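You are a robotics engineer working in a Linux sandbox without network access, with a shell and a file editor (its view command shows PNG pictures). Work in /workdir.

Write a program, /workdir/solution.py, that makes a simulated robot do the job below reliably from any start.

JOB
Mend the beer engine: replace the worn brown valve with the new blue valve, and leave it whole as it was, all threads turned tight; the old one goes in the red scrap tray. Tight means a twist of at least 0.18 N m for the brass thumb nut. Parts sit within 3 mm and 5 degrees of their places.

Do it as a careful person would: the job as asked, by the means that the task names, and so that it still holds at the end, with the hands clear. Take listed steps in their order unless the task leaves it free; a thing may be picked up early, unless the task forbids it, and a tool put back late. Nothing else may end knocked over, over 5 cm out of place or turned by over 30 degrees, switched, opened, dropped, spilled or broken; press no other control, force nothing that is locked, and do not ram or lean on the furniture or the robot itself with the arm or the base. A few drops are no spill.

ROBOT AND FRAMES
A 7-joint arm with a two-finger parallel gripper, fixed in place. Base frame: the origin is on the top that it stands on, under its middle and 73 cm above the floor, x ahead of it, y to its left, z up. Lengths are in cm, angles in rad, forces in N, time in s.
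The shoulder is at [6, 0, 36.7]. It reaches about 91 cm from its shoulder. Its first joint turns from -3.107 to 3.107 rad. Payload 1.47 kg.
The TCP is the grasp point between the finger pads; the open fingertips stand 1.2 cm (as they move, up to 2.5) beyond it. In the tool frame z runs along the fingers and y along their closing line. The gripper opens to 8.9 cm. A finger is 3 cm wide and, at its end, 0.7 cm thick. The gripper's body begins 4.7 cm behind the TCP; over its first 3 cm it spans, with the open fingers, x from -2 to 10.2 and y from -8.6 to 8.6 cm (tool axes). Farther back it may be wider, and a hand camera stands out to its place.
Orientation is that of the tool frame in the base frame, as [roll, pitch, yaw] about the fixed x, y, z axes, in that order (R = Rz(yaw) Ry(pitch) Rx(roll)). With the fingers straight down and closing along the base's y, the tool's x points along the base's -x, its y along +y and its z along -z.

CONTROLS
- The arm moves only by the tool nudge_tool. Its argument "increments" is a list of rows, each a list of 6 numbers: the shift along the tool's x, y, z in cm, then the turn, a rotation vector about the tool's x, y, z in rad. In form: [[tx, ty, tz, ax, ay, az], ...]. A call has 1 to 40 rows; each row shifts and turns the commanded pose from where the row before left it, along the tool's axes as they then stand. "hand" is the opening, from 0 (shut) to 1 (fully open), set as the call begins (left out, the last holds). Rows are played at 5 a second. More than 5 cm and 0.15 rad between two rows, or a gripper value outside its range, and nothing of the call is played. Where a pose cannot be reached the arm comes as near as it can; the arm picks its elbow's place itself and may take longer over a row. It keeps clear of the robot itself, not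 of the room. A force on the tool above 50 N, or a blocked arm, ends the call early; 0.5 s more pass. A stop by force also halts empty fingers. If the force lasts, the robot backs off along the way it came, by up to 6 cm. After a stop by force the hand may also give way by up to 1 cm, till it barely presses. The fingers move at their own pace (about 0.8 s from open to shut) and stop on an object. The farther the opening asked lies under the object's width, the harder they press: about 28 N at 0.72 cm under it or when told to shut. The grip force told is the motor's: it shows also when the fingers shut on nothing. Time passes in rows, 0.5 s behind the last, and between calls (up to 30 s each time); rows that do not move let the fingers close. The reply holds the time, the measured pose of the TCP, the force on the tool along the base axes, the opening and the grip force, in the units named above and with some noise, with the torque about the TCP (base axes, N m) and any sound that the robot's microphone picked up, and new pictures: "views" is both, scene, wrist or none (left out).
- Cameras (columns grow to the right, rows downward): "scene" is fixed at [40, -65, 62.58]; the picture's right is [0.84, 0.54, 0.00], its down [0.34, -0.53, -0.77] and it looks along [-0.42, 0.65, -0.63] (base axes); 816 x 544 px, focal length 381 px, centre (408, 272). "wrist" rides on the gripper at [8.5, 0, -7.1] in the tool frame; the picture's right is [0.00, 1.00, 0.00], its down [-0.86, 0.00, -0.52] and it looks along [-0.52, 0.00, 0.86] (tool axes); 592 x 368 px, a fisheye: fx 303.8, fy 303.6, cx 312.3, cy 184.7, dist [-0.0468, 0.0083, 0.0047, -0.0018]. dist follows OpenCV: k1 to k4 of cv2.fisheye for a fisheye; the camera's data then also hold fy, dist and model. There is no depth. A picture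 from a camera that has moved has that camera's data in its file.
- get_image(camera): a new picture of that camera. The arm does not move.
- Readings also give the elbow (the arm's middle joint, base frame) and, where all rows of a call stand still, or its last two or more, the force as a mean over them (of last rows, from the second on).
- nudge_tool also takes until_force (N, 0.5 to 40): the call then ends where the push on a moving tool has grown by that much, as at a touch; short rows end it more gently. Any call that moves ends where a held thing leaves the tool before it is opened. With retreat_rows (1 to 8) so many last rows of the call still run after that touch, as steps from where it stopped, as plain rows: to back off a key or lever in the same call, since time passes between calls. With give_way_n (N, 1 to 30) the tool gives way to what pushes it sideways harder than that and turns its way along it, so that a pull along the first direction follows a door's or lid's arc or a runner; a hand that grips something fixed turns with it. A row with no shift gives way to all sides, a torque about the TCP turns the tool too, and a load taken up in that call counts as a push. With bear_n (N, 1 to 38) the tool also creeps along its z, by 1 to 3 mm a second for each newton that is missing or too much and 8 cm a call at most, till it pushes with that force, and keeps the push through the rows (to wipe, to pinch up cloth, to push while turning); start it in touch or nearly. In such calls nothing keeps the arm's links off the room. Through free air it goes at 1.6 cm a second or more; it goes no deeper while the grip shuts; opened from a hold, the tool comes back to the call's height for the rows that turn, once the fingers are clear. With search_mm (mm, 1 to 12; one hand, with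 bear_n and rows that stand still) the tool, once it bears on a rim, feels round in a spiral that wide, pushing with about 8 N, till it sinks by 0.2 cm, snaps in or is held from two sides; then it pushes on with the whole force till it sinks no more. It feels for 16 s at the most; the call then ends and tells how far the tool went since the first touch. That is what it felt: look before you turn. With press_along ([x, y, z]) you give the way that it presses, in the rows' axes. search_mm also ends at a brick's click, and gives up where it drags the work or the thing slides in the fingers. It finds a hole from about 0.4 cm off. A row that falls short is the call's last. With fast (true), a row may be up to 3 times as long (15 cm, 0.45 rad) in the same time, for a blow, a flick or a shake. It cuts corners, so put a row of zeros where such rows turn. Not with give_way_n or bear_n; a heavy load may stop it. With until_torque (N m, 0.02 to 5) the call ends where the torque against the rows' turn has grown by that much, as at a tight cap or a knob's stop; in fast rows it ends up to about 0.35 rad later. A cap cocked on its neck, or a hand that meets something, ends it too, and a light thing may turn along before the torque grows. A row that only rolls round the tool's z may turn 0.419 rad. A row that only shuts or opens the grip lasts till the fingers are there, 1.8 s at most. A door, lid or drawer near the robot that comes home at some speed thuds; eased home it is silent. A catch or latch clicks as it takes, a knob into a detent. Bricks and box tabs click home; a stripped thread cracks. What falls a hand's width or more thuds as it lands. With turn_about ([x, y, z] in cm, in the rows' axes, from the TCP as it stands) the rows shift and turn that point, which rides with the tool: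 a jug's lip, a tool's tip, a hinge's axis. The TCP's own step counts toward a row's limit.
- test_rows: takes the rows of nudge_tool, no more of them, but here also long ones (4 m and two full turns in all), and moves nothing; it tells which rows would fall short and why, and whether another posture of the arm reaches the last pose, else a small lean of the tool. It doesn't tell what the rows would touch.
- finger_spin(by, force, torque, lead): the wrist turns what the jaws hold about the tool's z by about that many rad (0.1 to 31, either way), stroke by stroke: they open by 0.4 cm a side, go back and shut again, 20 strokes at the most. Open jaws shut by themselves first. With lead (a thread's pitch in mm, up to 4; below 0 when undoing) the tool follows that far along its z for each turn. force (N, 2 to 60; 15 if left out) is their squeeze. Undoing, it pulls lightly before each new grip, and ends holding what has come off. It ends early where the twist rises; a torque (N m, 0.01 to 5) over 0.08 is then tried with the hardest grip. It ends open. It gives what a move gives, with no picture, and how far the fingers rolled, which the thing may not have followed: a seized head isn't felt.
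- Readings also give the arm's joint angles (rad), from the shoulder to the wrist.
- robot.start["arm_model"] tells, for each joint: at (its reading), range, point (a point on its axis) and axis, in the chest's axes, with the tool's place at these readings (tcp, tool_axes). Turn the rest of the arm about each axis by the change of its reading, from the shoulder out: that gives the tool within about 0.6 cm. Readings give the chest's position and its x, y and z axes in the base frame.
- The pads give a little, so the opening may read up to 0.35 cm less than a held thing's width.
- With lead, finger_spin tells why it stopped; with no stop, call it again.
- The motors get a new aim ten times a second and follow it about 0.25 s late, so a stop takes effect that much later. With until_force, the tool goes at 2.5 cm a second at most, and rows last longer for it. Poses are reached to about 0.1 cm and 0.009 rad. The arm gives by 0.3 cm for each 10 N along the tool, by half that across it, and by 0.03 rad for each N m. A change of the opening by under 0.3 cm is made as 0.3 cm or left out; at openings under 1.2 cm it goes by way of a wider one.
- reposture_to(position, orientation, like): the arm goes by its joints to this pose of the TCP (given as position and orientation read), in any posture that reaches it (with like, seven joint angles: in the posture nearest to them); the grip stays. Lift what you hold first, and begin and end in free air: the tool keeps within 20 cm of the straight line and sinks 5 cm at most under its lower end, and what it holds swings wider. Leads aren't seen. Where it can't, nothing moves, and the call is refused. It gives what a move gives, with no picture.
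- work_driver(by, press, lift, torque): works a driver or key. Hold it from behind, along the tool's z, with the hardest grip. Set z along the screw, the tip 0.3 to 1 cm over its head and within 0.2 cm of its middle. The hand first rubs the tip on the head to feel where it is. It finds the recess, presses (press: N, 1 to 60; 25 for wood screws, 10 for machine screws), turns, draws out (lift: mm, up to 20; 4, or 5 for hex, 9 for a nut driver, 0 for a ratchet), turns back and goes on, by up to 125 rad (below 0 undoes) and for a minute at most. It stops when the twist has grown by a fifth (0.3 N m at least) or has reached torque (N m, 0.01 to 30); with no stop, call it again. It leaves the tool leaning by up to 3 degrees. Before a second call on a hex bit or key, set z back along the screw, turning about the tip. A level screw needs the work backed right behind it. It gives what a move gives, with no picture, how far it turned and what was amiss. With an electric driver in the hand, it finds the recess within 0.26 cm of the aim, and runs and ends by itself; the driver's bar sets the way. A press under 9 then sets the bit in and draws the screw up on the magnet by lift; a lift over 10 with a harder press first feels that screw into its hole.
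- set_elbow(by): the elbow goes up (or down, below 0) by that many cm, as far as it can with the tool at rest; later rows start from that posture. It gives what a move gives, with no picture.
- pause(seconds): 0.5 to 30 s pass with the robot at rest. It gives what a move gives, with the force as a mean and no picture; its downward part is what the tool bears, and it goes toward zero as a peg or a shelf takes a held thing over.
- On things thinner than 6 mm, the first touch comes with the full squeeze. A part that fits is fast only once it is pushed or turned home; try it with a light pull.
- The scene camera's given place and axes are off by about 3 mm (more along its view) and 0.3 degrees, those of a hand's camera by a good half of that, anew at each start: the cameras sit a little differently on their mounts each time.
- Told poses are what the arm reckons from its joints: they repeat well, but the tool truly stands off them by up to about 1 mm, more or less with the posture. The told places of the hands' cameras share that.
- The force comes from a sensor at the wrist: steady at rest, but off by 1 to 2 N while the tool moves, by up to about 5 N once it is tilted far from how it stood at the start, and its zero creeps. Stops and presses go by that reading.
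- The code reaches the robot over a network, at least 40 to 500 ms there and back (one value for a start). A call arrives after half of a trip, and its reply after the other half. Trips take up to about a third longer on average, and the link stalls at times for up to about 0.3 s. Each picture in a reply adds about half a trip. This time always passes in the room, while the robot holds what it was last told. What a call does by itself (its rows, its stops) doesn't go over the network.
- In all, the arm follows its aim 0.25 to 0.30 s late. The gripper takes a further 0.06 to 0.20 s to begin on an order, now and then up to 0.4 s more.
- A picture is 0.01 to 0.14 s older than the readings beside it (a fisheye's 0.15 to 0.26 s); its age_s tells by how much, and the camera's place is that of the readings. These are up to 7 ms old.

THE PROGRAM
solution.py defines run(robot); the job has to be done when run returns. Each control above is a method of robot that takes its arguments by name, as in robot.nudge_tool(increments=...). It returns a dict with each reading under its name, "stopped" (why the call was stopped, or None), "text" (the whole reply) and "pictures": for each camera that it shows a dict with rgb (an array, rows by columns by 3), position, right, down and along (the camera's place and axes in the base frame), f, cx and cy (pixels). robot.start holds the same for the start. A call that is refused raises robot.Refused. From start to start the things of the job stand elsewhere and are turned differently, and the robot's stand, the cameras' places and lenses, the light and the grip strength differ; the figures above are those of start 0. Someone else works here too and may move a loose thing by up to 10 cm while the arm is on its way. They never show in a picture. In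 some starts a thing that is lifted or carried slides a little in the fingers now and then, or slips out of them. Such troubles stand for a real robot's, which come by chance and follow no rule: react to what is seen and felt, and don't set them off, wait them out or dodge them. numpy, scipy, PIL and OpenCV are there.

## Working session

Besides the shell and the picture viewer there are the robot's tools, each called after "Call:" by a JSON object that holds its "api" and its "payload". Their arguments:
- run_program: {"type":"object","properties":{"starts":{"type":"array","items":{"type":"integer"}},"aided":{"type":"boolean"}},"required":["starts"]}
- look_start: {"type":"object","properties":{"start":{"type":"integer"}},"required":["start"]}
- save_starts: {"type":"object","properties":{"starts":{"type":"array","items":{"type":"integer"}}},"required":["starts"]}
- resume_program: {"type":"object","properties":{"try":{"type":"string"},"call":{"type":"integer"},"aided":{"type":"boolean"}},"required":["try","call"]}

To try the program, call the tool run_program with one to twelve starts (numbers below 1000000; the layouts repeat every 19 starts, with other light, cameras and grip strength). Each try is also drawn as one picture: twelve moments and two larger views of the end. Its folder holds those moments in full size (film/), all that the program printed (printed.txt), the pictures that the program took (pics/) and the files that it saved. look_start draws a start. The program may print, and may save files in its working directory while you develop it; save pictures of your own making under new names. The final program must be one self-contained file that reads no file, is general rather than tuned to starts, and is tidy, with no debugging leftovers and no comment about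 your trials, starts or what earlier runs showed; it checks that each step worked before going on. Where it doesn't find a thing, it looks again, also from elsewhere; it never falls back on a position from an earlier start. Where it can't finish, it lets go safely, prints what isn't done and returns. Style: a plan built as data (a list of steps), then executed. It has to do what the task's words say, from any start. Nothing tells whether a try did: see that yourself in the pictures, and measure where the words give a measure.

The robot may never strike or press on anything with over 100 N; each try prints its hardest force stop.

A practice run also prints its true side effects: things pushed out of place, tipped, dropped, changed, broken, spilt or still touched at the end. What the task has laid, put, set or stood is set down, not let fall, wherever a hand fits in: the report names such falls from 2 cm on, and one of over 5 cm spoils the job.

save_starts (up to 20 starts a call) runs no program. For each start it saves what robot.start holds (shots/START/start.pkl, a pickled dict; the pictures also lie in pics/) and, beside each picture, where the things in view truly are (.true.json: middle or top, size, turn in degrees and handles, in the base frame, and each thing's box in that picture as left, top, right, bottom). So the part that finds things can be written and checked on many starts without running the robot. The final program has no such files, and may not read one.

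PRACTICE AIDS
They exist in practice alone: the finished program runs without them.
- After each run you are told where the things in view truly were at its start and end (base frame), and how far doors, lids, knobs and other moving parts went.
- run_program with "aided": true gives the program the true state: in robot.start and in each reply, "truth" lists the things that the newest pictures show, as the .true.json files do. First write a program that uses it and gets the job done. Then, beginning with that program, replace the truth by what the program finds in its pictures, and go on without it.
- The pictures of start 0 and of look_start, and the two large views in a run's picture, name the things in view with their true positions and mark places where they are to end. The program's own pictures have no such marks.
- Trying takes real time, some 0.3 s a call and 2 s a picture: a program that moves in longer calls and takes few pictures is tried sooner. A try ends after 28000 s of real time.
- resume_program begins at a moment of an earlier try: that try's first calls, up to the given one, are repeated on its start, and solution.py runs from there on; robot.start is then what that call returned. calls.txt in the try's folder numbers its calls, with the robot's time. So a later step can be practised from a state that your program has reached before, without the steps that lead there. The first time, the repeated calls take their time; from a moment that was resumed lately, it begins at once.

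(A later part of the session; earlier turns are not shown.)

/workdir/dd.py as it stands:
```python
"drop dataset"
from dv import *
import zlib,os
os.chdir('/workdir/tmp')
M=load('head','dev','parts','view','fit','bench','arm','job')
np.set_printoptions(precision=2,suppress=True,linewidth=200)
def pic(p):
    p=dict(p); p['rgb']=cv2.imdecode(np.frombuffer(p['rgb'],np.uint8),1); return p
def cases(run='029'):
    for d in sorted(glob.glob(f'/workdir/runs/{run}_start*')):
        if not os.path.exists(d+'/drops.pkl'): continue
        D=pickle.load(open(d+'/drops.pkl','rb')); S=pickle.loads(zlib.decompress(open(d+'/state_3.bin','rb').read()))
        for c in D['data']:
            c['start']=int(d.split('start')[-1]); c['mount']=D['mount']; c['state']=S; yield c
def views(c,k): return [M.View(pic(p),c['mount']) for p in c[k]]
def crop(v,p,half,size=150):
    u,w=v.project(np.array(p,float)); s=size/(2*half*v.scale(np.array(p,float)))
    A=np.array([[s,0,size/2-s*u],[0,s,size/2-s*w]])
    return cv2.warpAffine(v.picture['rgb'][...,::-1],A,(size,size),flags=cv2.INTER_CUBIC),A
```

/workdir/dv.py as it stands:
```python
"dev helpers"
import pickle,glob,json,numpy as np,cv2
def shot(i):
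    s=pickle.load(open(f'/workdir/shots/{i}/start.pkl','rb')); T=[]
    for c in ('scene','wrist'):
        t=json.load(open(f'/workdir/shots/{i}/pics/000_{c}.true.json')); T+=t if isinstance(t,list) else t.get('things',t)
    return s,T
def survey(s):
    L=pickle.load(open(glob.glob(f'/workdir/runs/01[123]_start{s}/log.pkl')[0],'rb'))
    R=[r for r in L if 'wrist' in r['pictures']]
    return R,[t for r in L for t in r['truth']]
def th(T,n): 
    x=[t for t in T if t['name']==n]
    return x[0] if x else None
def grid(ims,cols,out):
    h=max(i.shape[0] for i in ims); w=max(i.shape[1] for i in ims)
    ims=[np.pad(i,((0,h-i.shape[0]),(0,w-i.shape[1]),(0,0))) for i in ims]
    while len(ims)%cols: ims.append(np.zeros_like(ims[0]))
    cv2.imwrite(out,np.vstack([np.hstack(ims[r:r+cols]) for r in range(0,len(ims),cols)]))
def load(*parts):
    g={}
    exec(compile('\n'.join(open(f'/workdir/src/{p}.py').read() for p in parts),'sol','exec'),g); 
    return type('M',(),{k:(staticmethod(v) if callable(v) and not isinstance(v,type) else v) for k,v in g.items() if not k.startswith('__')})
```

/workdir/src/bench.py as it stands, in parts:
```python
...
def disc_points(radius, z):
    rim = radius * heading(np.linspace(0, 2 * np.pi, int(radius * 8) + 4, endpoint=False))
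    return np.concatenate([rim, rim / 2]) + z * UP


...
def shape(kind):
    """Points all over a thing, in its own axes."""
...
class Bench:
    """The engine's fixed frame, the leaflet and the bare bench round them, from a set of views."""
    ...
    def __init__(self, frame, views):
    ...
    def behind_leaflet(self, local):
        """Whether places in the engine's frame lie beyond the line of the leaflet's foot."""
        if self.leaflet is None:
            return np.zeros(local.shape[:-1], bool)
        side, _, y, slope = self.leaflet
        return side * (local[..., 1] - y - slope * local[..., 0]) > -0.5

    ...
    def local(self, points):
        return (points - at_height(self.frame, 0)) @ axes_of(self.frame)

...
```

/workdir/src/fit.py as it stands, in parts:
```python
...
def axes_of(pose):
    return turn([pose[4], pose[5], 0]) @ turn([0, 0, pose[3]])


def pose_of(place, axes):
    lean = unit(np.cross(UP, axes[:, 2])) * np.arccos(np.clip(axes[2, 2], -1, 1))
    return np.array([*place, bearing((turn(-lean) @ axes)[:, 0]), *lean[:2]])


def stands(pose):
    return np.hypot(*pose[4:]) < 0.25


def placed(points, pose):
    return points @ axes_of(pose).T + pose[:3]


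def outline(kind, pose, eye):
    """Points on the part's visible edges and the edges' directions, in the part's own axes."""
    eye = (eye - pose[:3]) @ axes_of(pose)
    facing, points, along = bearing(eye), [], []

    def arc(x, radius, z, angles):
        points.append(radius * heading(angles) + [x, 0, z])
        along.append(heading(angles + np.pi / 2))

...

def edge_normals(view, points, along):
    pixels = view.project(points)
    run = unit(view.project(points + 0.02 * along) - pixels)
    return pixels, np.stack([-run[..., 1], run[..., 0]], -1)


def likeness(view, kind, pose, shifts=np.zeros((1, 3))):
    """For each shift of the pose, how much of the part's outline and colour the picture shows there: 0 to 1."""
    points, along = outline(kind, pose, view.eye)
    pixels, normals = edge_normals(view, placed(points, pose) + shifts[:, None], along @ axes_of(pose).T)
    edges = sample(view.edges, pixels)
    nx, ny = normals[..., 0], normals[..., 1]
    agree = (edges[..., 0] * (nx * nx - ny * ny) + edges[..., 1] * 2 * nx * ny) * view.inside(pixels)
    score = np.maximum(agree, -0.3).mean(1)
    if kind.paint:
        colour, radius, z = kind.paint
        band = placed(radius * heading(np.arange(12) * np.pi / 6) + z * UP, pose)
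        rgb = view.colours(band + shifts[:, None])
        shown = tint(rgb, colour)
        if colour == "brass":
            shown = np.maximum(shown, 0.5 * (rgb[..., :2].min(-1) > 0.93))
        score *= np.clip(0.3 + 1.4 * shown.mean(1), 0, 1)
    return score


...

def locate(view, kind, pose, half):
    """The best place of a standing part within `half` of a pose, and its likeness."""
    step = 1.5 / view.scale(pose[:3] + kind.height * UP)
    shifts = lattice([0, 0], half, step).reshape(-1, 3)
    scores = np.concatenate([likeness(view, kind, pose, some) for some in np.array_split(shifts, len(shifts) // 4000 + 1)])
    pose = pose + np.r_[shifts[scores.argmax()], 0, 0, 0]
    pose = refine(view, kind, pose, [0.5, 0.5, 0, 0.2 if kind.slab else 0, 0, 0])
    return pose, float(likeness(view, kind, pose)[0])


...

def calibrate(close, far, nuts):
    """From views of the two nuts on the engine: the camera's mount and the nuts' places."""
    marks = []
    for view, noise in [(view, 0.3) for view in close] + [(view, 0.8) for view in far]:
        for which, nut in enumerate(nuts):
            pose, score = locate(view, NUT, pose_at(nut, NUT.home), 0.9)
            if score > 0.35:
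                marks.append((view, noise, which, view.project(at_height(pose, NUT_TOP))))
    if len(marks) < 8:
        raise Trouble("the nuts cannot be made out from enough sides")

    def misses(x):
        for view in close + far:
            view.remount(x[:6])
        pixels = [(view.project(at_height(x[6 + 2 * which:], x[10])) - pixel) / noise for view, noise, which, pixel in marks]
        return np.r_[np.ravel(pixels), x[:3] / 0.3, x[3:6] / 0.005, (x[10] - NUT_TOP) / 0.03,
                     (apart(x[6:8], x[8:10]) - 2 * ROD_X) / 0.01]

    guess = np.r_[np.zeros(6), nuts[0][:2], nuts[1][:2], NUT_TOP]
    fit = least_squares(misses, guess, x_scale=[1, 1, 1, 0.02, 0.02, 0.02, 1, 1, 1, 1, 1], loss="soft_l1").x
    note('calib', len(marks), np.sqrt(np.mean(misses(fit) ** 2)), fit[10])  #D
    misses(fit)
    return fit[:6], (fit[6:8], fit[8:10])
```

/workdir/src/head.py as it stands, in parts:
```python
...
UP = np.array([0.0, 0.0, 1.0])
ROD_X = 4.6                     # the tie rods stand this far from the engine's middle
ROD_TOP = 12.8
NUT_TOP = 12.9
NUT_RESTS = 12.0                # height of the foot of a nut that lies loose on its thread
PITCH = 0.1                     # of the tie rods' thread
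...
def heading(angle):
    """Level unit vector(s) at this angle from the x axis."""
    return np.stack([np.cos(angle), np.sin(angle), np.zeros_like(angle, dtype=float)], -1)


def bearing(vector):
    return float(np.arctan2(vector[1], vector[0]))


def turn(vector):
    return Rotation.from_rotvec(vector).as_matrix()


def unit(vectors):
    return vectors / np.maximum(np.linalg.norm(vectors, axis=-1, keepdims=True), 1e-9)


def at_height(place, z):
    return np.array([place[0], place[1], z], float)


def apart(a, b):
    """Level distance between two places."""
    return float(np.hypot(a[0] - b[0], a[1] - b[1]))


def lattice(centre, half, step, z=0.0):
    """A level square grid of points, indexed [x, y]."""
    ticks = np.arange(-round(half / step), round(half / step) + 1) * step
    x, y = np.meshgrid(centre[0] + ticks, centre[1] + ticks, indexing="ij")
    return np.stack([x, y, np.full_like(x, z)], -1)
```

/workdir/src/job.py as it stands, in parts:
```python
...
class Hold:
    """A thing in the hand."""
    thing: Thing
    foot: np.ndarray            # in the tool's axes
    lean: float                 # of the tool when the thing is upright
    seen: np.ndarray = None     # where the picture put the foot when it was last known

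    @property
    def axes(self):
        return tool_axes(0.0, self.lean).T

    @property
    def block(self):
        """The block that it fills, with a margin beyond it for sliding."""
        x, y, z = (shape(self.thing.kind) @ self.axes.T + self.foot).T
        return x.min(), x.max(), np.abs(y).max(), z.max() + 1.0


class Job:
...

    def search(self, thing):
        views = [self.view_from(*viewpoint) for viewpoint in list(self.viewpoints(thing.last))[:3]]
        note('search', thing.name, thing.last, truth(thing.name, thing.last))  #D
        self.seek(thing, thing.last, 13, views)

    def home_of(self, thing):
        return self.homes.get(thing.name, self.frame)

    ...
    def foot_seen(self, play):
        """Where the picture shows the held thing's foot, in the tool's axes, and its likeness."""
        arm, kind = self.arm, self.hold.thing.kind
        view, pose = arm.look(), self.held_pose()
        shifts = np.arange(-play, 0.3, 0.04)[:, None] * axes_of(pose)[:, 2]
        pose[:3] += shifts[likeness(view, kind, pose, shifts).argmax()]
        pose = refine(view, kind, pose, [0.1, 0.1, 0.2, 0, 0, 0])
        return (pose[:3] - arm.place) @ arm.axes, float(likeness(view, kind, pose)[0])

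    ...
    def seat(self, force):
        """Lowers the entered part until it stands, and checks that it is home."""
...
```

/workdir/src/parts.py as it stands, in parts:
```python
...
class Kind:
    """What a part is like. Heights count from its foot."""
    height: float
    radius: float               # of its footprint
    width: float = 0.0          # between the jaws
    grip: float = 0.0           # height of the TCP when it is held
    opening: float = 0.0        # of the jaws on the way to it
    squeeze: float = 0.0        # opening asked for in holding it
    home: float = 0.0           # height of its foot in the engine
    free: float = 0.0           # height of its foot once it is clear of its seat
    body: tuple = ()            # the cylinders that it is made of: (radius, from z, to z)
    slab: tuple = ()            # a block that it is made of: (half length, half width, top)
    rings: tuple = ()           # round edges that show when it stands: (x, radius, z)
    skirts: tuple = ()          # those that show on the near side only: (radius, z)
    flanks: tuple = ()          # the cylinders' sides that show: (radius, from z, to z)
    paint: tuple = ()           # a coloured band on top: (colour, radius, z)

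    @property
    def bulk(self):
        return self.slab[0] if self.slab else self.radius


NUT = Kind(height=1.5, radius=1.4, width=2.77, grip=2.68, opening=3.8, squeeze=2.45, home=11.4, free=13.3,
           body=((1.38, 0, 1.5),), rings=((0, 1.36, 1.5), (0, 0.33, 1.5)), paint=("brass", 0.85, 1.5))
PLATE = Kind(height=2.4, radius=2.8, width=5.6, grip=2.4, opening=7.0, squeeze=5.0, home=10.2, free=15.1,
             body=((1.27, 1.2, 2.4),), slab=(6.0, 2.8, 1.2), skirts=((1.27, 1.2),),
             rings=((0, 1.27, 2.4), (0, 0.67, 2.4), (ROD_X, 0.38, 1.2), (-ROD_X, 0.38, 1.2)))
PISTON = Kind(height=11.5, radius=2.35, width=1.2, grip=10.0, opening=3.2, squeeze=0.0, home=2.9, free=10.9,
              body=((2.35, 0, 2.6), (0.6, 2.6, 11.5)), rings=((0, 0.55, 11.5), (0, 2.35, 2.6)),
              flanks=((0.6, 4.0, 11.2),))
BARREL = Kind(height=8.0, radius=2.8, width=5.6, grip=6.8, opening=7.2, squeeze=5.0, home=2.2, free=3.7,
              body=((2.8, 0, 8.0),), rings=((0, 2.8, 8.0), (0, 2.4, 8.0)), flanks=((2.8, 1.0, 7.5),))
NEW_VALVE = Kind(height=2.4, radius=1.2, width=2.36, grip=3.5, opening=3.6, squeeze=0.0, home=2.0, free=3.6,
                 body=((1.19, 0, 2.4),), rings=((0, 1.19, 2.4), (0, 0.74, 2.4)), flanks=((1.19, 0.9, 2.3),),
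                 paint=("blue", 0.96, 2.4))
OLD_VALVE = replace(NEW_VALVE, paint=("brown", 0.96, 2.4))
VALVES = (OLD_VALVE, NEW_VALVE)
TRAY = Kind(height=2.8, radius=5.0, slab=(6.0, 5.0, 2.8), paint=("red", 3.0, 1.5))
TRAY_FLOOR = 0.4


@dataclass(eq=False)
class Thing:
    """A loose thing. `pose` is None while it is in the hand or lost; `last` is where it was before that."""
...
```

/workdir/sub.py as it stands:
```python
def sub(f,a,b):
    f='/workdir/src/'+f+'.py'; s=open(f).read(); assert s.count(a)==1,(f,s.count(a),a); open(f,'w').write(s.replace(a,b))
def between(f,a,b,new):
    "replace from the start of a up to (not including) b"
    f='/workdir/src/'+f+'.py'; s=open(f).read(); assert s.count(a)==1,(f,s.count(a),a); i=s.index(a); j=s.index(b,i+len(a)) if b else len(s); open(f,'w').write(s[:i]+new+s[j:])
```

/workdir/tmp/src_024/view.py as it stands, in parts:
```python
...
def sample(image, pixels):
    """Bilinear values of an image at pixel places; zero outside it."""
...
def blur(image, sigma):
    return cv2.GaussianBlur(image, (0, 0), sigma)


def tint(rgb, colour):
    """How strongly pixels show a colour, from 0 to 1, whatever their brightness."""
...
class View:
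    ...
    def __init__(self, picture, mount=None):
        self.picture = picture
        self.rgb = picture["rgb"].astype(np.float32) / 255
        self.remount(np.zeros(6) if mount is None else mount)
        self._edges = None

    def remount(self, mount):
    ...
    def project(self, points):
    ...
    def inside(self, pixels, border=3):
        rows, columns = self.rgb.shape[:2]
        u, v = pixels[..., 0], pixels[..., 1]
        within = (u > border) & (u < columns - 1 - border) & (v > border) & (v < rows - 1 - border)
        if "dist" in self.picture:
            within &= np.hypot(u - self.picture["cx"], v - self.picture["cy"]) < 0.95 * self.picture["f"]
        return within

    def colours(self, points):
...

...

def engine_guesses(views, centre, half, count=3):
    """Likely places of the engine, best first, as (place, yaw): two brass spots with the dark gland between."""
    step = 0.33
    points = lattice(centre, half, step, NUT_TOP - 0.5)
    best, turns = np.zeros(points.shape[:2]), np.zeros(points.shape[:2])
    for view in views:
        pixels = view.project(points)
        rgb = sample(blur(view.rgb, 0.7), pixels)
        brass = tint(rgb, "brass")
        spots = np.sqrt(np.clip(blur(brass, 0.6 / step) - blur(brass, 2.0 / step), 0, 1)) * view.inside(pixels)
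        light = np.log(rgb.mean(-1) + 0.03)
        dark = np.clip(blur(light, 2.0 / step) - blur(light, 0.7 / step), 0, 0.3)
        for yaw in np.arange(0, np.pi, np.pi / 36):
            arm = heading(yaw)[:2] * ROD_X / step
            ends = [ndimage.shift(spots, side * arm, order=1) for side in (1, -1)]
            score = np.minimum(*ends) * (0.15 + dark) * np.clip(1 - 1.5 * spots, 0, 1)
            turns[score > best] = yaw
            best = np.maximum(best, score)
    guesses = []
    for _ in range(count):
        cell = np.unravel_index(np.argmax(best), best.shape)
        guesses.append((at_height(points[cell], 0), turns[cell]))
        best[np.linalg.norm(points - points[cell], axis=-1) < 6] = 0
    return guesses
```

View /workdir/tmp/a.png

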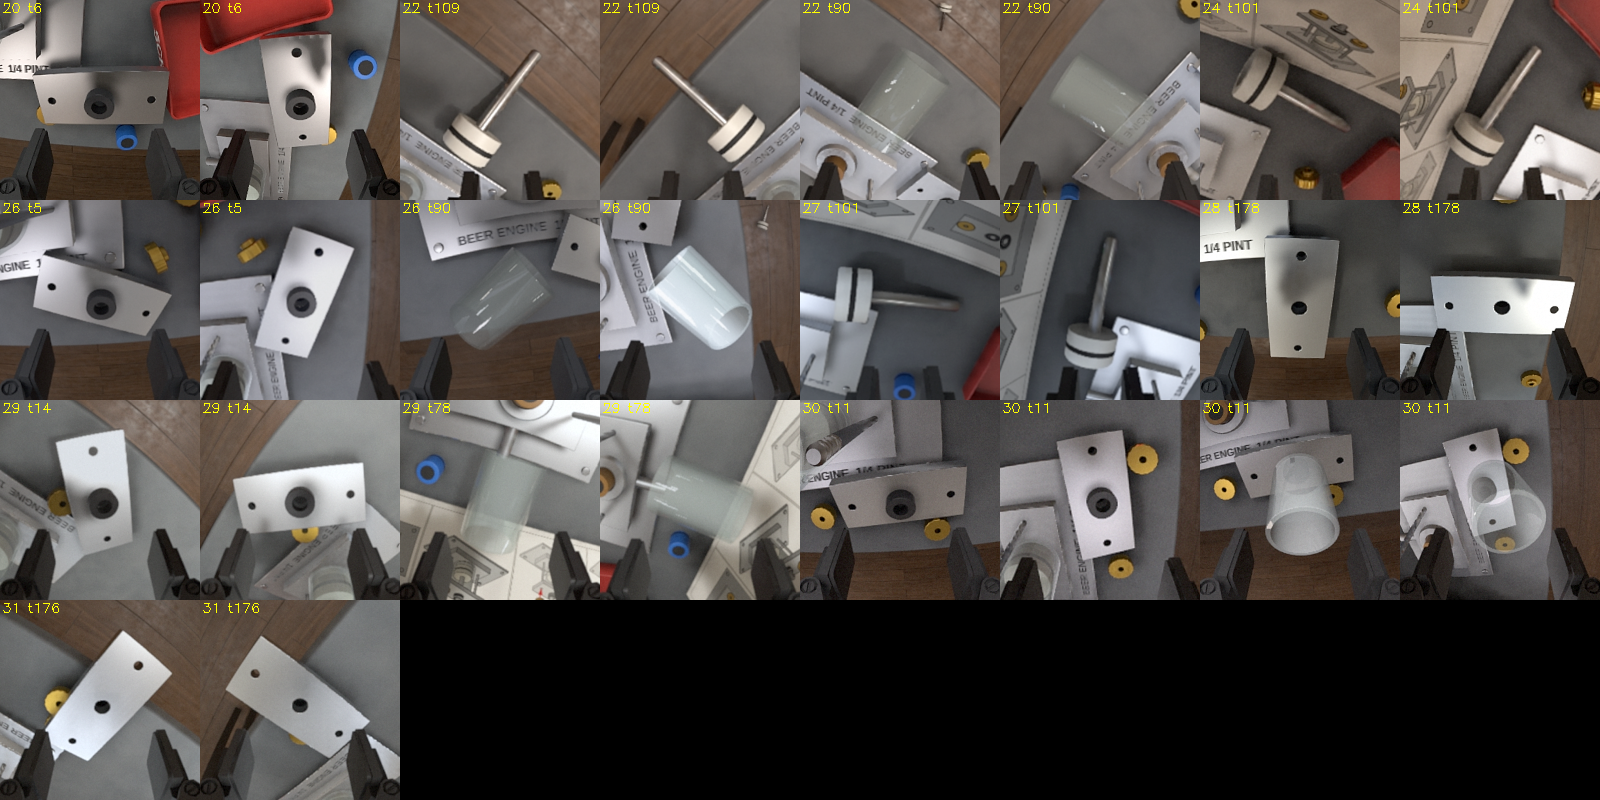

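```bash
cd /workdir && cp -r src tmp/src_029 && python3 - <<'E'
from sub import *
between('parts','    rings: tuple','    paint: tuple','''    rings: tuple = ()           # round edges that show well when it stands: (x, radius, z)
    flanks: tuple = ()          # the cylinders' sides that show well then: (radius, from z, to z)
    more_rings: tuple = ()      # its other round edges
    rests: tuple = (0.0,)       # the tilts at which it can come to rest; on its side comes second
''')
between('parts','NUT = Kind(','OLD_VALVE = ','''NUT = Kind(height=1.5, radius=1.4, width=2.77, grip=2.68, opening=3.8, squeeze=2.45, home=11.4, free=13.3,
           body=((0.68, 0, 0.5), (1.38, 0.5, 1.5)), rings=((0, 1.36, 1.5), (0, 0.33, 1.5)),
           more_rings=((0, 1.36, 0.5), (0, 0.68, 0.5), (0, 0.68, 0), (0, 0.33, 0)),
           rests=(0.0, np.pi / 2, np.pi, 0.66), paint=("brass", 0.85, 1.5))
PLATE = Kind(height=2.4, radius=2.8, width=5.6, grip=2.4, opening=7.0, squeeze=5.0, home=10.2, free=15.1,
             body=((1.27, 1.2, 2.4),), slab=(6.0, 2.8, 1.2),
             rings=((0, 1.27, 2.4), (0, 0.67, 2.4), (0, 1.27, 1.2), (ROD_X, 0.38, 1.2), (-ROD_X, 0.38, 1.2)),
             more_rings=((0, 0.67, 0), (ROD_X, 0.38, 0), (-ROD_X, 0.38, 0)), rests=(0.0, np.pi / 2, np.pi))
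PISTON = Kind(height=11.5, radius=2.35, width=1.2, grip=10.0, opening=3.2, squeeze=0.0, home=2.9, free=10.9,
              body=((2.35, 0, 2.6), (0.6, 2.6, 11.5)), rings=((0, 0.55, 11.5), (0, 2.35, 2.6)),
              flanks=((0.6, 4.0, 11.2),), more_rings=((0, 2.35, 0), (0, 2.35, 1.05), (0, 2.35, 1.55)),
              rests=(0.0, 1.76))
BARREL = Kind(height=8.0, radius=2.8, width=5.6, grip=6.8, opening=7.2, squeeze=5.0, home=2.2, free=3.7,
              body=((2.8, 0, 8.0),), rings=((0, 2.8, 8.0), (0, 2.4, 8.0)), flanks=((2.8, 1.0, 7.5),),
              more_rings=((0, 2.8, 0), (0, 2.4, 0)), rests=(0.0, np.pi / 2))
NEW_VALVE = Kind(height=2.4, radius=1.2, width=2.36, grip=3.5, opening=3.6, squeeze=0.0, home=2.0, free=3.6,
                 body=((1.19, 0, 2.4),), rings=((0, 1.19, 2.4), (0, 0.74, 2.4)), flanks=((1.19, 0.9, 2.3),),
                 more_rings=((0, 1.19, 0), (0, 1.19, 0.33), (0, 1.19, 0.55)), rests=(0.0, np.pi / 2, np.pi),
                 paint=("blue", 0.96, 2.4))
''')
sub('parts','''        return self.slab[0] if self.slab else self.radius
''','''        return self.slab[0] if self.slab else self.radius

    @property
    def whole(self):
        """The same with every edge in its outline, for making it out however it lies."""
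        return replace(self, rings=self.rings + self.more_rings, flanks=self.body, more_rings=())
''')
between('fit','def outline(','def edge_normals','''def middle(kind, pose):
    return placed(kind.height / 2 * UP, pose)


def in_sight(kind, points, eye):
    """Which points on a part the part itself does not hide, all in its own axes."""
    rays = points[:, None] + unit(eye - points)[:, None] * np.geomspace(0.15, 6, 9)[:, None]
    x, y, z = np.moveaxis(rays, -1, 0)
    hidden = [(np.hypot(x, y) < radius - 0.03) & (z > low + 0.03) & (z < high - 0.03) for radius, low, high in kind.body]
    if kind.slab:
        hidden.append((np.abs(x) < kind.slab[0]) & (np.abs(y) < kind.slab[1]) & (z > 0.03) & (z < kind.slab[2] - 0.03))
    return ~np.any(hidden, axis=(0, 2))


def outline(kind, pose, eye):
    """Points on the part's visible edges and the edges' directions, in the part's own axes."""
    eye = (eye - pose[:3]) @ axes_of(pose)
    points, along = [], []

    def line(start, end, count):
        points.append(np.linspace(start, end, count))
        along.append(np.tile(unit(np.subtract(end, start)), (count, 1)))

    for x, radius, z in kind.rings:
        angles = np.linspace(0, 2 * np.pi, 24 if radius < 0.7 else 48, endpoint=False)
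        points.append(radius * heading(angles) + [x, 0, z])
        along.append(heading(angles + np.pi / 2))
    for radius, low, high in kind.flanks:
        half_seen = np.arccos(min(radius / max(np.hypot(*eye[:2]), 1e-6), 1))
        for side in (1, -1):
            foot = radius * heading(bearing(eye) + side * half_seen)
            line(foot + low * UP, foot + high * UP, int(3 * (high - low)) + 2)
    if kind.slab:
        x, y, z = kind.slab * np.array([1, 1, eye[2] > 0])
        for side in (1, -1):
            line([0.3 - x, side * y, z], [x - 0.3, side * y, z], 30)
            line([side * x, 0.3 - y, z], [side * x, y - 0.3, z], 16)
    points, along = np.concatenate(points), np.concatenate(along)
    seen = in_sight(kind, points, eye)
    return points[seen], along[seen]


''')
between('fit','def likeness(','def locate(','''def painted(view, colour, points):
    """How strongly the picture shows a colour at points; brass may glare white."""
    rgb = view.colours(points)
    return np.maximum(tint(rgb, colour), 0.5 * (rgb[..., :2].min(-1) > 0.93) * (colour == "brass"))


def likeness(view, kind, pose, shifts=np.zeros((1, 3)), grain=1):
    """For each shift of the pose, how much of the part's outline and colour the picture shows there: 0 to 1."""
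    points, along = (values[::2 * grain - 1] for values in outline(kind, pose, view.eye))
    pixels, normals = edge_normals(view, placed(points, pose) + shifts[:, None], along @ axes_of(pose).T)
    edges = sample(view.edges(grain), pixels)
    nx, ny = normals[..., 0], normals[..., 1]
    agree = (edges[..., 0] * (nx * nx - ny * ny) + edges[..., 1] * 2 * nx * ny) * view.inside(pixels)
    score = np.maximum(agree, -0.3).mean(1)
    if kind.paint:
        colour, radius, z = kind.paint
        z = z if stands(pose) else 0.6 * kind.height
        band = placed(radius * heading(np.arange(12) * np.pi / 6) + z * UP, pose)
        score *= np.clip(0.3 + 1.4 * painted(view, colour, band + shifts[:, None]).mean(1), 0, 1)
    return score


def edge_misses(view, kind, pose, reach, free):
    """For the outline's points: pixels to the nearest edge, its strength, and how the pose's free numbers move them."""
    points, along = outline(kind, pose, view.eye)
    pixels, normals = edge_normals(view, placed(points, pose), along @ axes_of(pose).T)
    offsets = np.arange(-reach - 1, reach + 1.01, 0.25)
    profile = sample(view.soft, pixels[:, None] + offsets[:, None] * normals[:, None])
    slope = np.linalg.norm(ndimage.gaussian_filter1d(profile, 2.0, axis=1, order=1, mode="nearest"), axis=-1)
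    inner = slope[:, 1:-1]
    crest = (inner >= slope[:, :-2]) & (inner > slope[:, 2:]) & (np.abs(offsets[1:-1]) <= reach)
    merit = crest * inner * np.exp(-0.5 * (offsets[1:-1] / reach) ** 2)
    rows, k = np.arange(len(points)), merit.argmax(1) + 1
    before, peak, after = slope[rows, k - 1], slope[rows, k], slope[rows, k + 1]
    found = offsets[k] + 0.125 * (before - after) / np.minimum(before - 2 * peak + after, -1e-9)
    seen = (merit.max(1) > 0) & view.inside(pixels)
    effect = [((view.project(placed(points, pose + 1e-3 * np.eye(6)[i])) - pixels) * normals).sum(1) * 1e3 for i in free]
    return np.where(seen, found, 0), seen * peak ** 2 / (peak ** 2 + 0.004 ** 2), np.stack(effect, 1)


def refine(views, kind, pose, slack, reaches=(4.0, 3.0, 2.0, 1.5, 1.5)):
    """Fits the outline to the pictures' edges. `slack` is how far each of the pose's numbers may be off."""
    start, pose, slack = pose, pose.copy(), np.asarray(slack, float)
    free = np.flatnonzero(slack)
    for reach in reaches:
        found, strength, effect = map(np.concatenate, zip(*(edge_misses(view, kind, pose, reach, free) for view in views)))
        prior, step = np.diag(slack[free] ** -2.0), np.zeros(len(free))
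        for _ in range(6):
            weight = strength / (1 + ((found - effect @ step) / (0.4 * reach)) ** 2) ** 2
            step = np.linalg.solve(effect.T @ (effect * weight[:, None]) + prior,
                                   effect.T @ (weight * found) + prior @ (start - pose)[free])
        pose[free] += step
    return pose


''')
sub('fit','pose = refine(view, kind, pose,','pose = refine([view], kind, pose,')
sub('job','pose = refine(view, kind, pose,','pose = refine([view], kind, pose,')
between('view','    @property\n    def edges','def engine_guesses','''    def edges(self, grain):
        """For each pixel the edge's direction, as a doubled angle, with a length that levels off at 1."""
        if grain not in self._edges:
            soft = blur(np.sqrt(self.rgb + 0.01), grain)
            gx, gy = (cv2.Sobel(soft, cv2.CV_32F, dx, 1 - dx) / 8 for dx in (1, 0))
            xx, yy, xy = (gx * gx).mean(-1), (gy * gy).mean(-1), (gx * gy).mean(-1)
            floor = max((0.006 / grain) ** 2, 4 * float(np.median(xx + yy)))
            self._edges[grain] = np.stack([xx - yy, 2 * xy], -1) / (xx + yy + floor)[..., None]
        return self._edges[grain]


''')
sub('view','        self._edges = None\n','        self.soft, self._edges = blur(self.rgb, 0.6), {}\n')
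sub('fit','def calibrate(','''def resting_poses(kind):
    """The ways in which a part can rest with its middle over the origin."""
    for tilt in kind.rests:
        count = int(2.5 * max(kind.height, 2 * kind.bulk)) * 2 if kind.slab or 0 < tilt < np.pi else 1
        for yaw in np.arange(count) * 2 * np.pi / count:
            axes = turn(yaw * UP) @ turn([0, tilt, 0])
            yield pose_of(at_height(-kind.height / 2 * axes[:, 2], -(shape(kind) @ axes[2]).min()), axes)


def fallen_poses(views, kind, places, count):
    """(likeness, pose), best first, of a part that has come to rest in some way on one of the places."""
    def agreed(pose, *args):
        return np.sort([likeness(view, kind.whole, pose, *args) for view in views], 0)[-2:].mean(0)

    guesses, centre = [], places.mean(0)
    for pose in resting_poses(kind):
        pose[:3] += centre
        scores = np.concatenate([agreed(pose, some - centre, 2) for some in np.array_split(places, len(places) // 3000 + 1)])
        for _ in range(3):
            best = scores.argmax()
            guesses.append((scores[best], pose + np.r_[places[best] - centre, 0, 0, 0]))
            scores[np.linalg.norm(places - places[best], axis=1) < 1.0] = -1
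    poses = [refine(views, kind.whole, pose, [1, 1, 1, 0.3 * bool(kind.slab), 0.3, 0.3], (7, 5, 4, 3, 2, 1.5))
             for _, pose in sorted(guesses, key=lambda guess: -guess[0])[:count]]
    return sorted(((float(agreed(pose)[0]), pose) for pose in poses), key=lambda found: -found[0])


def calibrate(''')
sub('fit','''    lean = unit(np.cross(UP, axes[:, 2])) * np.arccos(np.clip(axes[2, 2], -1, 1))
''','''    lean = heading(bearing(axes[:, 2]) + np.pi / 2) * np.arccos(np.clip(axes[2, 2], -1, 1))
''')
E
cat > t10.py <<'E'
from dd import *
import sys,time
class R0: start=shot(0)[0]
def job_of(c):
    J=M.Job(R0); S=c['state']; vars(J).update(S['plain']); J.arm.mount=c['mount']
    g=M.Job.__init__.__globals__
    J.things={n:M.Thing(n,g[k],c['things'][n]) for n,(k,_) in S['things'].items()}
    b=J.bench=M.Bench.__new__(M.Bench); vars(b).update(S['bench']); b.cells=M.lattice([0,0],b.HALF,b.CELL); b.room,b.inland=b.room/8,b.inland/8
    return J
def tilt(p): return np.degrees(np.arccos(M.axes_of(p)[2,2]))
if __name__=='__main__':
  for c in cases():
    t=c['truth']
    if not t or t['centre'][2]<0 or not any(a in c['name'] for a in sys.argv[1].split(',')): continue
    if len(sys.argv)>2 and str(c['start']) not in sys.argv[2:]: continue
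    J=job_of(c); th=J.things[c['name']]; th.pose=None; th.last=c['last']; k=th.kind; V=views(c,'views'); N=views(c,'near'); tc=np.array(t['centre'])
    t0=time.time(); F=J.make_out(th,V,th.last,14); t1=time.time()
    def d(f): return '%.2f e%.1f t%3.0f'%(f[0],np.linalg.norm(M.middle(k,f[1])-tc),tilt(f[1]))
    wrong=[f for f in F if np.linalg.norm(M.middle(k,f[1])-tc)>1.5]
    s='%d %-9s t%3d z%4.1f d%4.1f | %s | wrong %s | %.0fs'%(c['start'],c['name'],t['tilt'],tc[2],M.apart(tc,th.last),d(F[0]) if F else '-',d(wrong[0]) if wrong else '-',t1-t0)
    if N:
        G=J.make_out(th,N,tc+[.3,-.2,0],1.5)
        if G:
            other=[f for f in G if M.axes_of(f[1])[:,2]@M.axes_of(G[0][1])[:,2]<0.8]
            s+=' | near %s alt %s %.0fs'%(d(G[0]),d(other[0]) if other else '-',time.time()-t1)
    print(s,flush=True)
E
python3 - <<'E'
import os; os.chdir('/workdir')
from sub import *
between('job','    def search(self','    def home_of','''    def resting_places(self, thing, near, half):
        """Places near a point on which a part may have come to rest: the bench, the engine, or its own seat."""
        kind, plate = thing.kind, self.things["top plate"].pose
        places = lattice(near, half, 0.25 if kind.paint else 0.5, 0.3).reshape(-1, 3)
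        places = places[~self.bench.behind_leaflet(self.bench.local(places))]
        for pose, z in [(self.frame, BLOCK_TOP)] + [(plate, PLATE.slab[2])] * (plate is not None):
            over = (np.abs((places - pose[:3]) @ axes_of(pose))[:, :2] < [6.0, 3.1]).all(1) & (places[:, 2] == 0.3)
            places = np.concatenate([places, places[over] + (pose[2] + z - 0.3) * UP])
        seats = [at_height(home, z) for home in (self.homes.values() if kind is NUT else [self.frame])
                 for z in np.arange(kind.home, kind.free, 0.4) if apart(home, near) < half + 1]
        return np.array([*places, *seats]).reshape(-1, 3)

    def make_out(self, thing, views, near, half):
        """(likeness, pose), best first, for a lost part near a place."""
        kind, places = thing.kind, self.resting_places(thing, near, half)
        if kind.paint:
            around = disc_points(0.7, 1.0) + places[:, None]
            places = places[sum(painted(view, kind.paint[0], around).mean(1) > 0.25 for view in views) >= 2]
        for other in self.things.values():
            if other.pose is not None and other.kind.paint and other.kind is not TRAY:
                places = places[np.linalg.norm(places - other.pose[:3], axis=1) > 1.7]
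        return fallen_poses(views, kind, places, 20) if len(places) else []

    def search(self, thing):
        pass

''')
sub('head','ROD_TOP = 12.8\n','ROD_TOP = 12.8\nBLOCK_TOP = 2.2                 # of the block that the barrel stands on\n')
E
(python3 t10.py nut,valve > tmp/o1.txt 2>&1 &) ; OMP_NUM_THREADS=1 timeout 560 python3 t10.py piston,barrel,plate; cat tmp/o1.txt
```

```text
20 top plate t  6 z 3.3 d 1.7 | 0.93 e0.1 t  6 | wrong 0.50 e7.0 t  4 | 15s | near 0.51 e1.6 t179 alt 0.41 e1.6 t 11 1s
20 piston    t  0 z 8.7 d 0.1 | 0.71 e0.1 t  0 | wrong 0.58 e1.8 t  1 | 5s | near 0.67 e0.1 t  0 alt 0.22 e7.1 t105 1s
21 piston    t  0 z 5.8 d 2.2 | 0.82 e0.1 t  0 | wrong 0.50 e12.0 t  4 | 4s | near 0.80 e0.1 t  0 alt 0.21 e4.3 t100 1s
21 barrel    t  0 z 4.0 d 1.1 | 0.75 e0.1 t  0 | wrong 0.54 e9.3 t 94 | 3s | near 0.83 e0.0 t  0 alt 0.29 e1.9 t 90 1s
22 top plate t  4 z 1.7 d 0.2 | 0.94 e0.1 t  4 | wrong 0.37 e15.0 t 92 | 14s | near 0.94 e0.1 t  4 alt - 1s
22 piston    t109 z 1.2 d12.4 | 0.61 e0.1 t108 | wrong 0.44 e6.2 t  3 | 6s | near 0.69 e0.1 t109 alt - 1s
22 barrel    t 90 z 2.8 d 7.5 | 0.60 e14.6 t 99 | wrong 0.60 e14.6 t 99 | 3s | near 0.45 e1.5 t 89 alt 0.45 e1.5 t 91 1s
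23 top plate t 20 z 2.1 d16.3 | 0.54 e12.4 t 92 | wrong 0.54 e12.4 t 92 | 18s
23 barrel    t  0 z 4.0 d 0.6 | 0.73 e0.1 t  1 | wrong 0.53 e14.0 t 80 | 3s | near 0.32 e1.8 t 97 alt 0.31 e1.8 t 83 1s
24 top plate t  0 z 1.2 d 1.1 | 0.94 e0.1 t  0 | wrong 0.55 e6.5 t 90 | 18s | near 0.95 e0.0 t  0 alt 0.33 e0.6 t176 2s
24 piston    t101 z 1.6 d11.5 | 0.64 e0.2 t102 | wrong 0.49 e15.9 t  3 | 5s | near 0.66 e0.2 t100 alt - 1s
24 barrel    t  0 z 4.0 d 1.1 | 0.83 e0.1 t  1 | wrong 0.71 e14.4 t 74 | 4s | near 0.42 e0.4 t  2 alt 0.28 e2.0 t 90 1s
25 top plate t  0 z11.4 d 5.4 | 0.95 e12.6 t  7 | wrong 0.95 e12.6 t  7 | 17s | near 0.45 e3.9 t 92 alt 0.40 e5.3 t 90 2s
25 piston    t  0 z 8.7 d 9.0 | 0.48 e3.5 t  5 | wrong 0.48 e3.5 t  5 | 6s | near 0.44 e2.8 t  4 alt 0.21 e7.1 t106 1s
25 barrel    t  0 z 6.2 d 0.1 | 0.50 e7.0 t 93 | wrong 0.50 e7.0 t 93 | 3s | near 0.55 e4.0 t 84 alt 0.54 e4.0 t 96 1s
26 top plate t  5 z 1.6 d 3.5 | 0.95 e0.1 t  5 | wrong 0.48 e14.5 t 91 | 17s | near 0.95 e0.1 t  5 alt 0.57 e0.7 t178 1s
26 barrel    t 90 z 2.8 d 5.1 | 0.82 e0.1 t 90 | wrong 0.56 e13.7 t 85 | 4s | near 0.72 e0.1 t 90 alt 0.72 e0.1 t 90 1s
27 top plate t  0 z 1.2 d 0.4 | 0.96 e0.1 t  1 | wrong 0.49 e4.9 t 91 | 15s | near 0.96 e0.1 t  0 alt - 1s
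27 piston    t101 z 1.7 d11.7 | 0.68 e0.3 t102 | wrong 0.62 e14.9 t  4 | 4s | near 0.71 e0.1 t100 alt - 1s
28 top plate t178 z 1.3 d10.4 | 0.95 e0.3 t180 | wrong 0.54 e16.2 t 92 | 17s | near 0.97 e0.2 t180 alt 0.56 e1.1 t  1 1s
28 piston    t  0 z 8.7 d 9.7 | 0.64 e15.5 t101 | wrong 0.64 e15.5 t101 | 5s | near 0.32 e4.6 t  2 alt 0.29 e5.0 t 97 1s
28 barrel    t  0 z 6.2 d 0.1 | 0.62 e14.2 t 79 | wrong 0.62 e14.2 t 79 | 3s | near 0.50 e3.6 t 85 alt 0.50 e3.6 t 95 1s
29 top plate t 14 z 1.9 d 4.5 | 0.94 e0.1 t 14 | wrong 0.49 e6.1 t 89 | 17s | near 0.91 e0.0 t 14 alt 0.37 e0.5 t177 1s
29 barrel    t 78 z 3.5 d 3.0 | 0.47 e5.5 t 89 | wrong 0.47 e5.5 t 89 | 3s | near 0.36 e1.8 t 90 alt 0.35 e1.8 t 90 1s
30 top plate t 11 z 1.7 d 1.1 | 0.91 e0.1 t 11 | wrong 0.45 e12.4 t 92 | 16s | near 0.92 e0.0 t 11 alt 0.34 e0.6 t177 1s
30 barrel    t 11 z 5.4 d 2.6 | 0.75 e0.2 t  8 | wrong 0.61 e9.4 t 87 | 3s | near 0.49 e0.2 t  4 alt 0.36 e1.7 t 92 1s
31 top plate t176 z 1.3 d13.9 | 0.96 e0.2 t178 | wrong 0.61 e13.6 t 91 | 15s | near 0.46 e0.6 t179 alt 0.44 e0.7 t  7 1s
31 barrel    t 90 z 2.8 d26.9 | 0.63 e27.7 t 88 | wrong 0.63 e27.7 t 88 | 3s
20 near nut  t180 z 0.8 d16.5 | 0.47 e0.6 t 29 | wrong - | 1s
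20 far nut   t  0 z 0.8 d 6.5 | 0.90 e0.3 t  4 | wrong - | 1s | near 0.91 e0.1 t  3 alt 0.55 e0.4 t179 1s
21 near nut  t 90 z 1.4 d 6.3 | 0.58 e0.5 t 89 | wrong - | 1s | near 0.61 e0.1 t 90 alt 0.55 e0.5 t 89 1s
21 far nut   t  0 z 0.8 d 0.5 | 0.92 e0.2 t 13 | wrong - | 2s | near 0.91 e0.1 t  1 alt 0.55 e0.4 t178 1s
21 old valve t  0 z 1.2 d 1.5 | 0.68 e0.1 t175 | wrong 0.40 e2.1 t 94 | 1s | near 0.77 e0.1 t  3 alt 0.71 e0.2 t175 1s
22 near nut  t  0 z 0.8 d 0.1 | 0.90 e0.1 t  7 | wrong 0.43 e1.6 t 28 | 2s | near 0.90 e0.1 t  2 alt 0.52 e0.4 t178 1s
22 far nut   t  0 z 0.8 d 0.2 | 0.93 e0.2 t  8 | wrong - | 3s | near 0.90 e0.1 t  2 alt 0.50 e0.4 t179 1s
22 old valve t 98 z 1.7 d 6.1 | 0.71 e15.6 t179 | wrong 0.71 e15.6 t179 | 1s | near 0.29 e0.2 t 94 alt 0.26 e0.1 t177 1s
22 new valve t  0 z 1.2 d 1.2 | 0.90 e0.2 t180 | wrong - | 1s | near 0.91 e0.1 t  1 alt 0.84 e0.1 t180 1s
23 near nut  t  0 z 0.8 d 7.8 | 0.93 e0.3 t  2 | wrong - | 2s | near 0.91 e0.1 t  2 alt 0.54 e0.4 t178 1s
23 far nut   t  0 z 0.8 d 0.8 | 0.91 e0.2 t  2 | wrong - | 3s | near 0.92 e0.1 t  2 alt 0.53 e0.4 t179 1s
23 old valve t 90 z 1.2 d 7.4 | 0.61 e0.3 t167 | wrong 0.43 e7.8 t169 | 5s | near 0.72 e0.1 t 87 alt 0.54 e0.1 t177 1s
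23 new valve t180 z 1.8 d 6.1 | 0.79 e0.2 t179 | wrong - | 1s | near 0.75 e0.1 t179 alt 0.55 e0.1 t  1 1s
24 near nut  t 90 z 1.4 d 2.4 | 0.48 e0.1 t 90 | wrong 0.21 e1.8 t 68 | 1s | near 0.66 e0.1 t 91 alt 0.55 e0.5 t 88 1s
24 far nut   t  0 z 0.8 d 0.5 | 0.92 e0.2 t  5 | wrong - | 2s | near 0.91 e0.1 t  1 alt 0.55 e0.4 t180 1s
24 old valve t  0 z 3.4 d 6.4 | 0.87 e0.1 t  1 | wrong 0.70 e1.9 t168 | 3s
25 far nut   t  0 z12.1 d21.2 | 0.92 e24.6 t  5 | wrong 0.92 e24.6 t  5 | 2s
25 new valve t  0 z 1.2 d13.6 | 0.68 e17.2 t 30 | wrong 0.68 e17.2 t 30 | 1s
26 near nut  t 90 z 1.4 d 1.4 | 0.50 e0.2 t 87 | wrong - | 1s | near 0.64 e0.1 t 89 alt 0.56 e0.5 t 91 1s
26 far nut   t  0 z 0.8 d 0.2 | 0.93 e0.2 t  3 | wrong - | 1s | near 0.90 e0.1 t  2 alt 0.56 e0.6 t 44 1s
26 old valve t180 z 3.4 d10.9 | 0.72 e0.2 t179 | wrong 0.57 e2.0 t171 | 2s | near 0.79 e0.1 t180 alt 0.62 e0.2 t  0 1s
27 near nut  t  0 z 0.8 d 0.9 | 0.92 e0.2 t  5 | wrong - | 1s | near 0.91 e0.1 t  1 alt 0.54 e0.6 t 36 1s
27 far nut   t  0 z 0.8 d 1.1 | 0.93 e0.2 t  4 | wrong 0.36 e2.0 t 78 | 1s | near 0.91 e0.1 t  0 alt 0.52 e0.4 t180 1s
27 old valve t  0 z 1.6 d 5.2 | 0.89 e0.1 t  3 | wrong 0.45 e2.1 t 90 | 2s | near 0.86 e0.1 t  0 alt 0.75 e0.1 t179 1s
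27 new valve t  0 z 1.2 d 1.7 | 0.91 e0.1 t  2 | wrong 0.75 e1.6 t175 | 1s | near 0.91 e0.0 t  0 alt 0.83 e0.0 t180 1s
28 near nut  t  0 z 0.8 d 0.3 | 0.91 e0.2 t  5 | wrong - | 3s | near 0.89 e0.1 t  2 alt 0.51 e0.6 t 37 1s
28 far nut   t180 z 0.8 d 4.8 | 0.89 e0.5 t 24 | wrong - | 3s | near 0.80 e0.1 t180 alt 0.70 e0.3 t 16 1s
29 near nut  t  0 z 0.8 d 1.1 | 0.90 e0.2 t  8 | wrong - | 2s | near 0.89 e0.1 t  2 alt 0.53 e0.4 t177 1s
29 far nut   t  0 z 1.4 d 1.1 | 0.85 e0.1 t  2 | wrong - | 1s | near 0.85 e0.0 t  8 alt 0.59 e0.5 t174 1s
29 old valve t 90 z 1.2 d 1.5 | 0.84 e7.7 t174 | wrong 0.84 e7.7 t174 | 2s | near 0.74 e0.2 t 92 alt 0.49 e0.2 t 87 1s
29 new valve t  0 z 1.2 d 0.4 | 0.89 e0.1 t  3 | wrong - | 1s | near 0.89 e0.1 t  1 alt 0.86 e0.1 t179 1s
30 near nut  t  0 z 0.8 d 0.4 | 0.93 e0.2 t  5 | wrong - | 1s | near 0.89 e0.1 t  1 alt 0.59 e0.7 t 37 1s
30 far nut   t  0 z 0.8 d 0.3 | 0.89 e0.2 t  4 | wrong - | 1s | near 0.88 e0.1 t  1 alt 0.49 e0.4 t179 1s
30 old valve t 90 z 1.6 d 3.0 | 0.50 e2.5 t 89 | wrong 0.50 e2.5 t 89 | 2s | near 0.61 e0.1 t 88 alt 0.45 e0.5 t 92 1s
30 new valve t 90 z 1.2 d 4.4 | 0.56 e0.3 t 83 | wrong 0.35 e1.5 t103 | 1s | near 0.67 e0.1 t 92 alt 0.43 e0.4 t 91 1s
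31 near nut  t  0 z 0.8 d 0.7 | 0.93 e0.2 t  4 | wrong 0.27 e1.9 t 89 | 3s | near 0.91 e0.1 t  2 alt 0.53 e0.4 t179 1s
31 far nut   t 38 z 1.0 d 0.3 | 0.88 e0.3 t 27 | wrong 0.25 e1.6 t 90 | 3s | near 0.83 e0.0 t 37 alt 0.56 e0.6 t 23 1s
31 old valve t 90 z 1.2 d 2.9 | 0.51 e0.9 t171 | wrong 0.51 e8.5 t 90 | 2s | near 0.69 e0.0 t 92 alt 0.47 e0.4 t167 1s
31 new valve t 90 z 1.2 d 7.2 | 0.64 e0.2 t 73 | wrong - | 1s | near 0.71 e0.1 t 92 alt 0.47 e0.0 t 91 1s
```

```bash
cd /workdir && cat > t11.py <<'E'
from t10 import *
ims=[]
for c in cases():
    t=c['truth']
    if not t or '%d%s'%(c['start'],c['name'].split()[0]) not in sys.argv[1:]: continue
    J=job_of(c); th=J.things[c['name']]; th.pose=None; th.last=c['last']; k=th.kind; V=views(c,'views'); tc=np.array(t['centre'])
    F=J.make_out(th,V,th.last,14)
    wrong=[f for f in F if np.linalg.norm(M.middle(k,f[1])-tc)>1.5][:1]; right=[f for f in F if np.linalg.norm(M.middle(k,f[1])-tc)<=1.5][:1]
    for v in V:
        im=np.ascontiguousarray(v.picture['rgb'][...,::-1]); im=(255*(im/255)**0.8).astype(np.uint8)
        for fs,col in ((wrong,(0,0,255)),(right,(0,255,0))):
            for sc,p in fs:
                for u,w in v.project(M.placed(M.outline(k.whole,p,v.eye)[0],p))[::2]: cv2.circle(im,(int(u+.5),int(w+.5)),0,col,-1)
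        u,w=v.project(tc); cv2.drawMarker(im,(int(u),int(w)),(0,255,255),0,6)
        cv2.putText(im,'%d %s w%s r%s'%(c['start'],c['name'],['%.2f'%f[0] for f in wrong],['%.2f'%f[0] for f in right]),(2,12),0,0.45,(0,255,255)); ims.append(im[:260])
grid(ims,3,'/workdir/tmp/a.png')
E
python3 t11.py 22barrel 24barrel 29barrel 29old 30old
```

```text
(no output)
```

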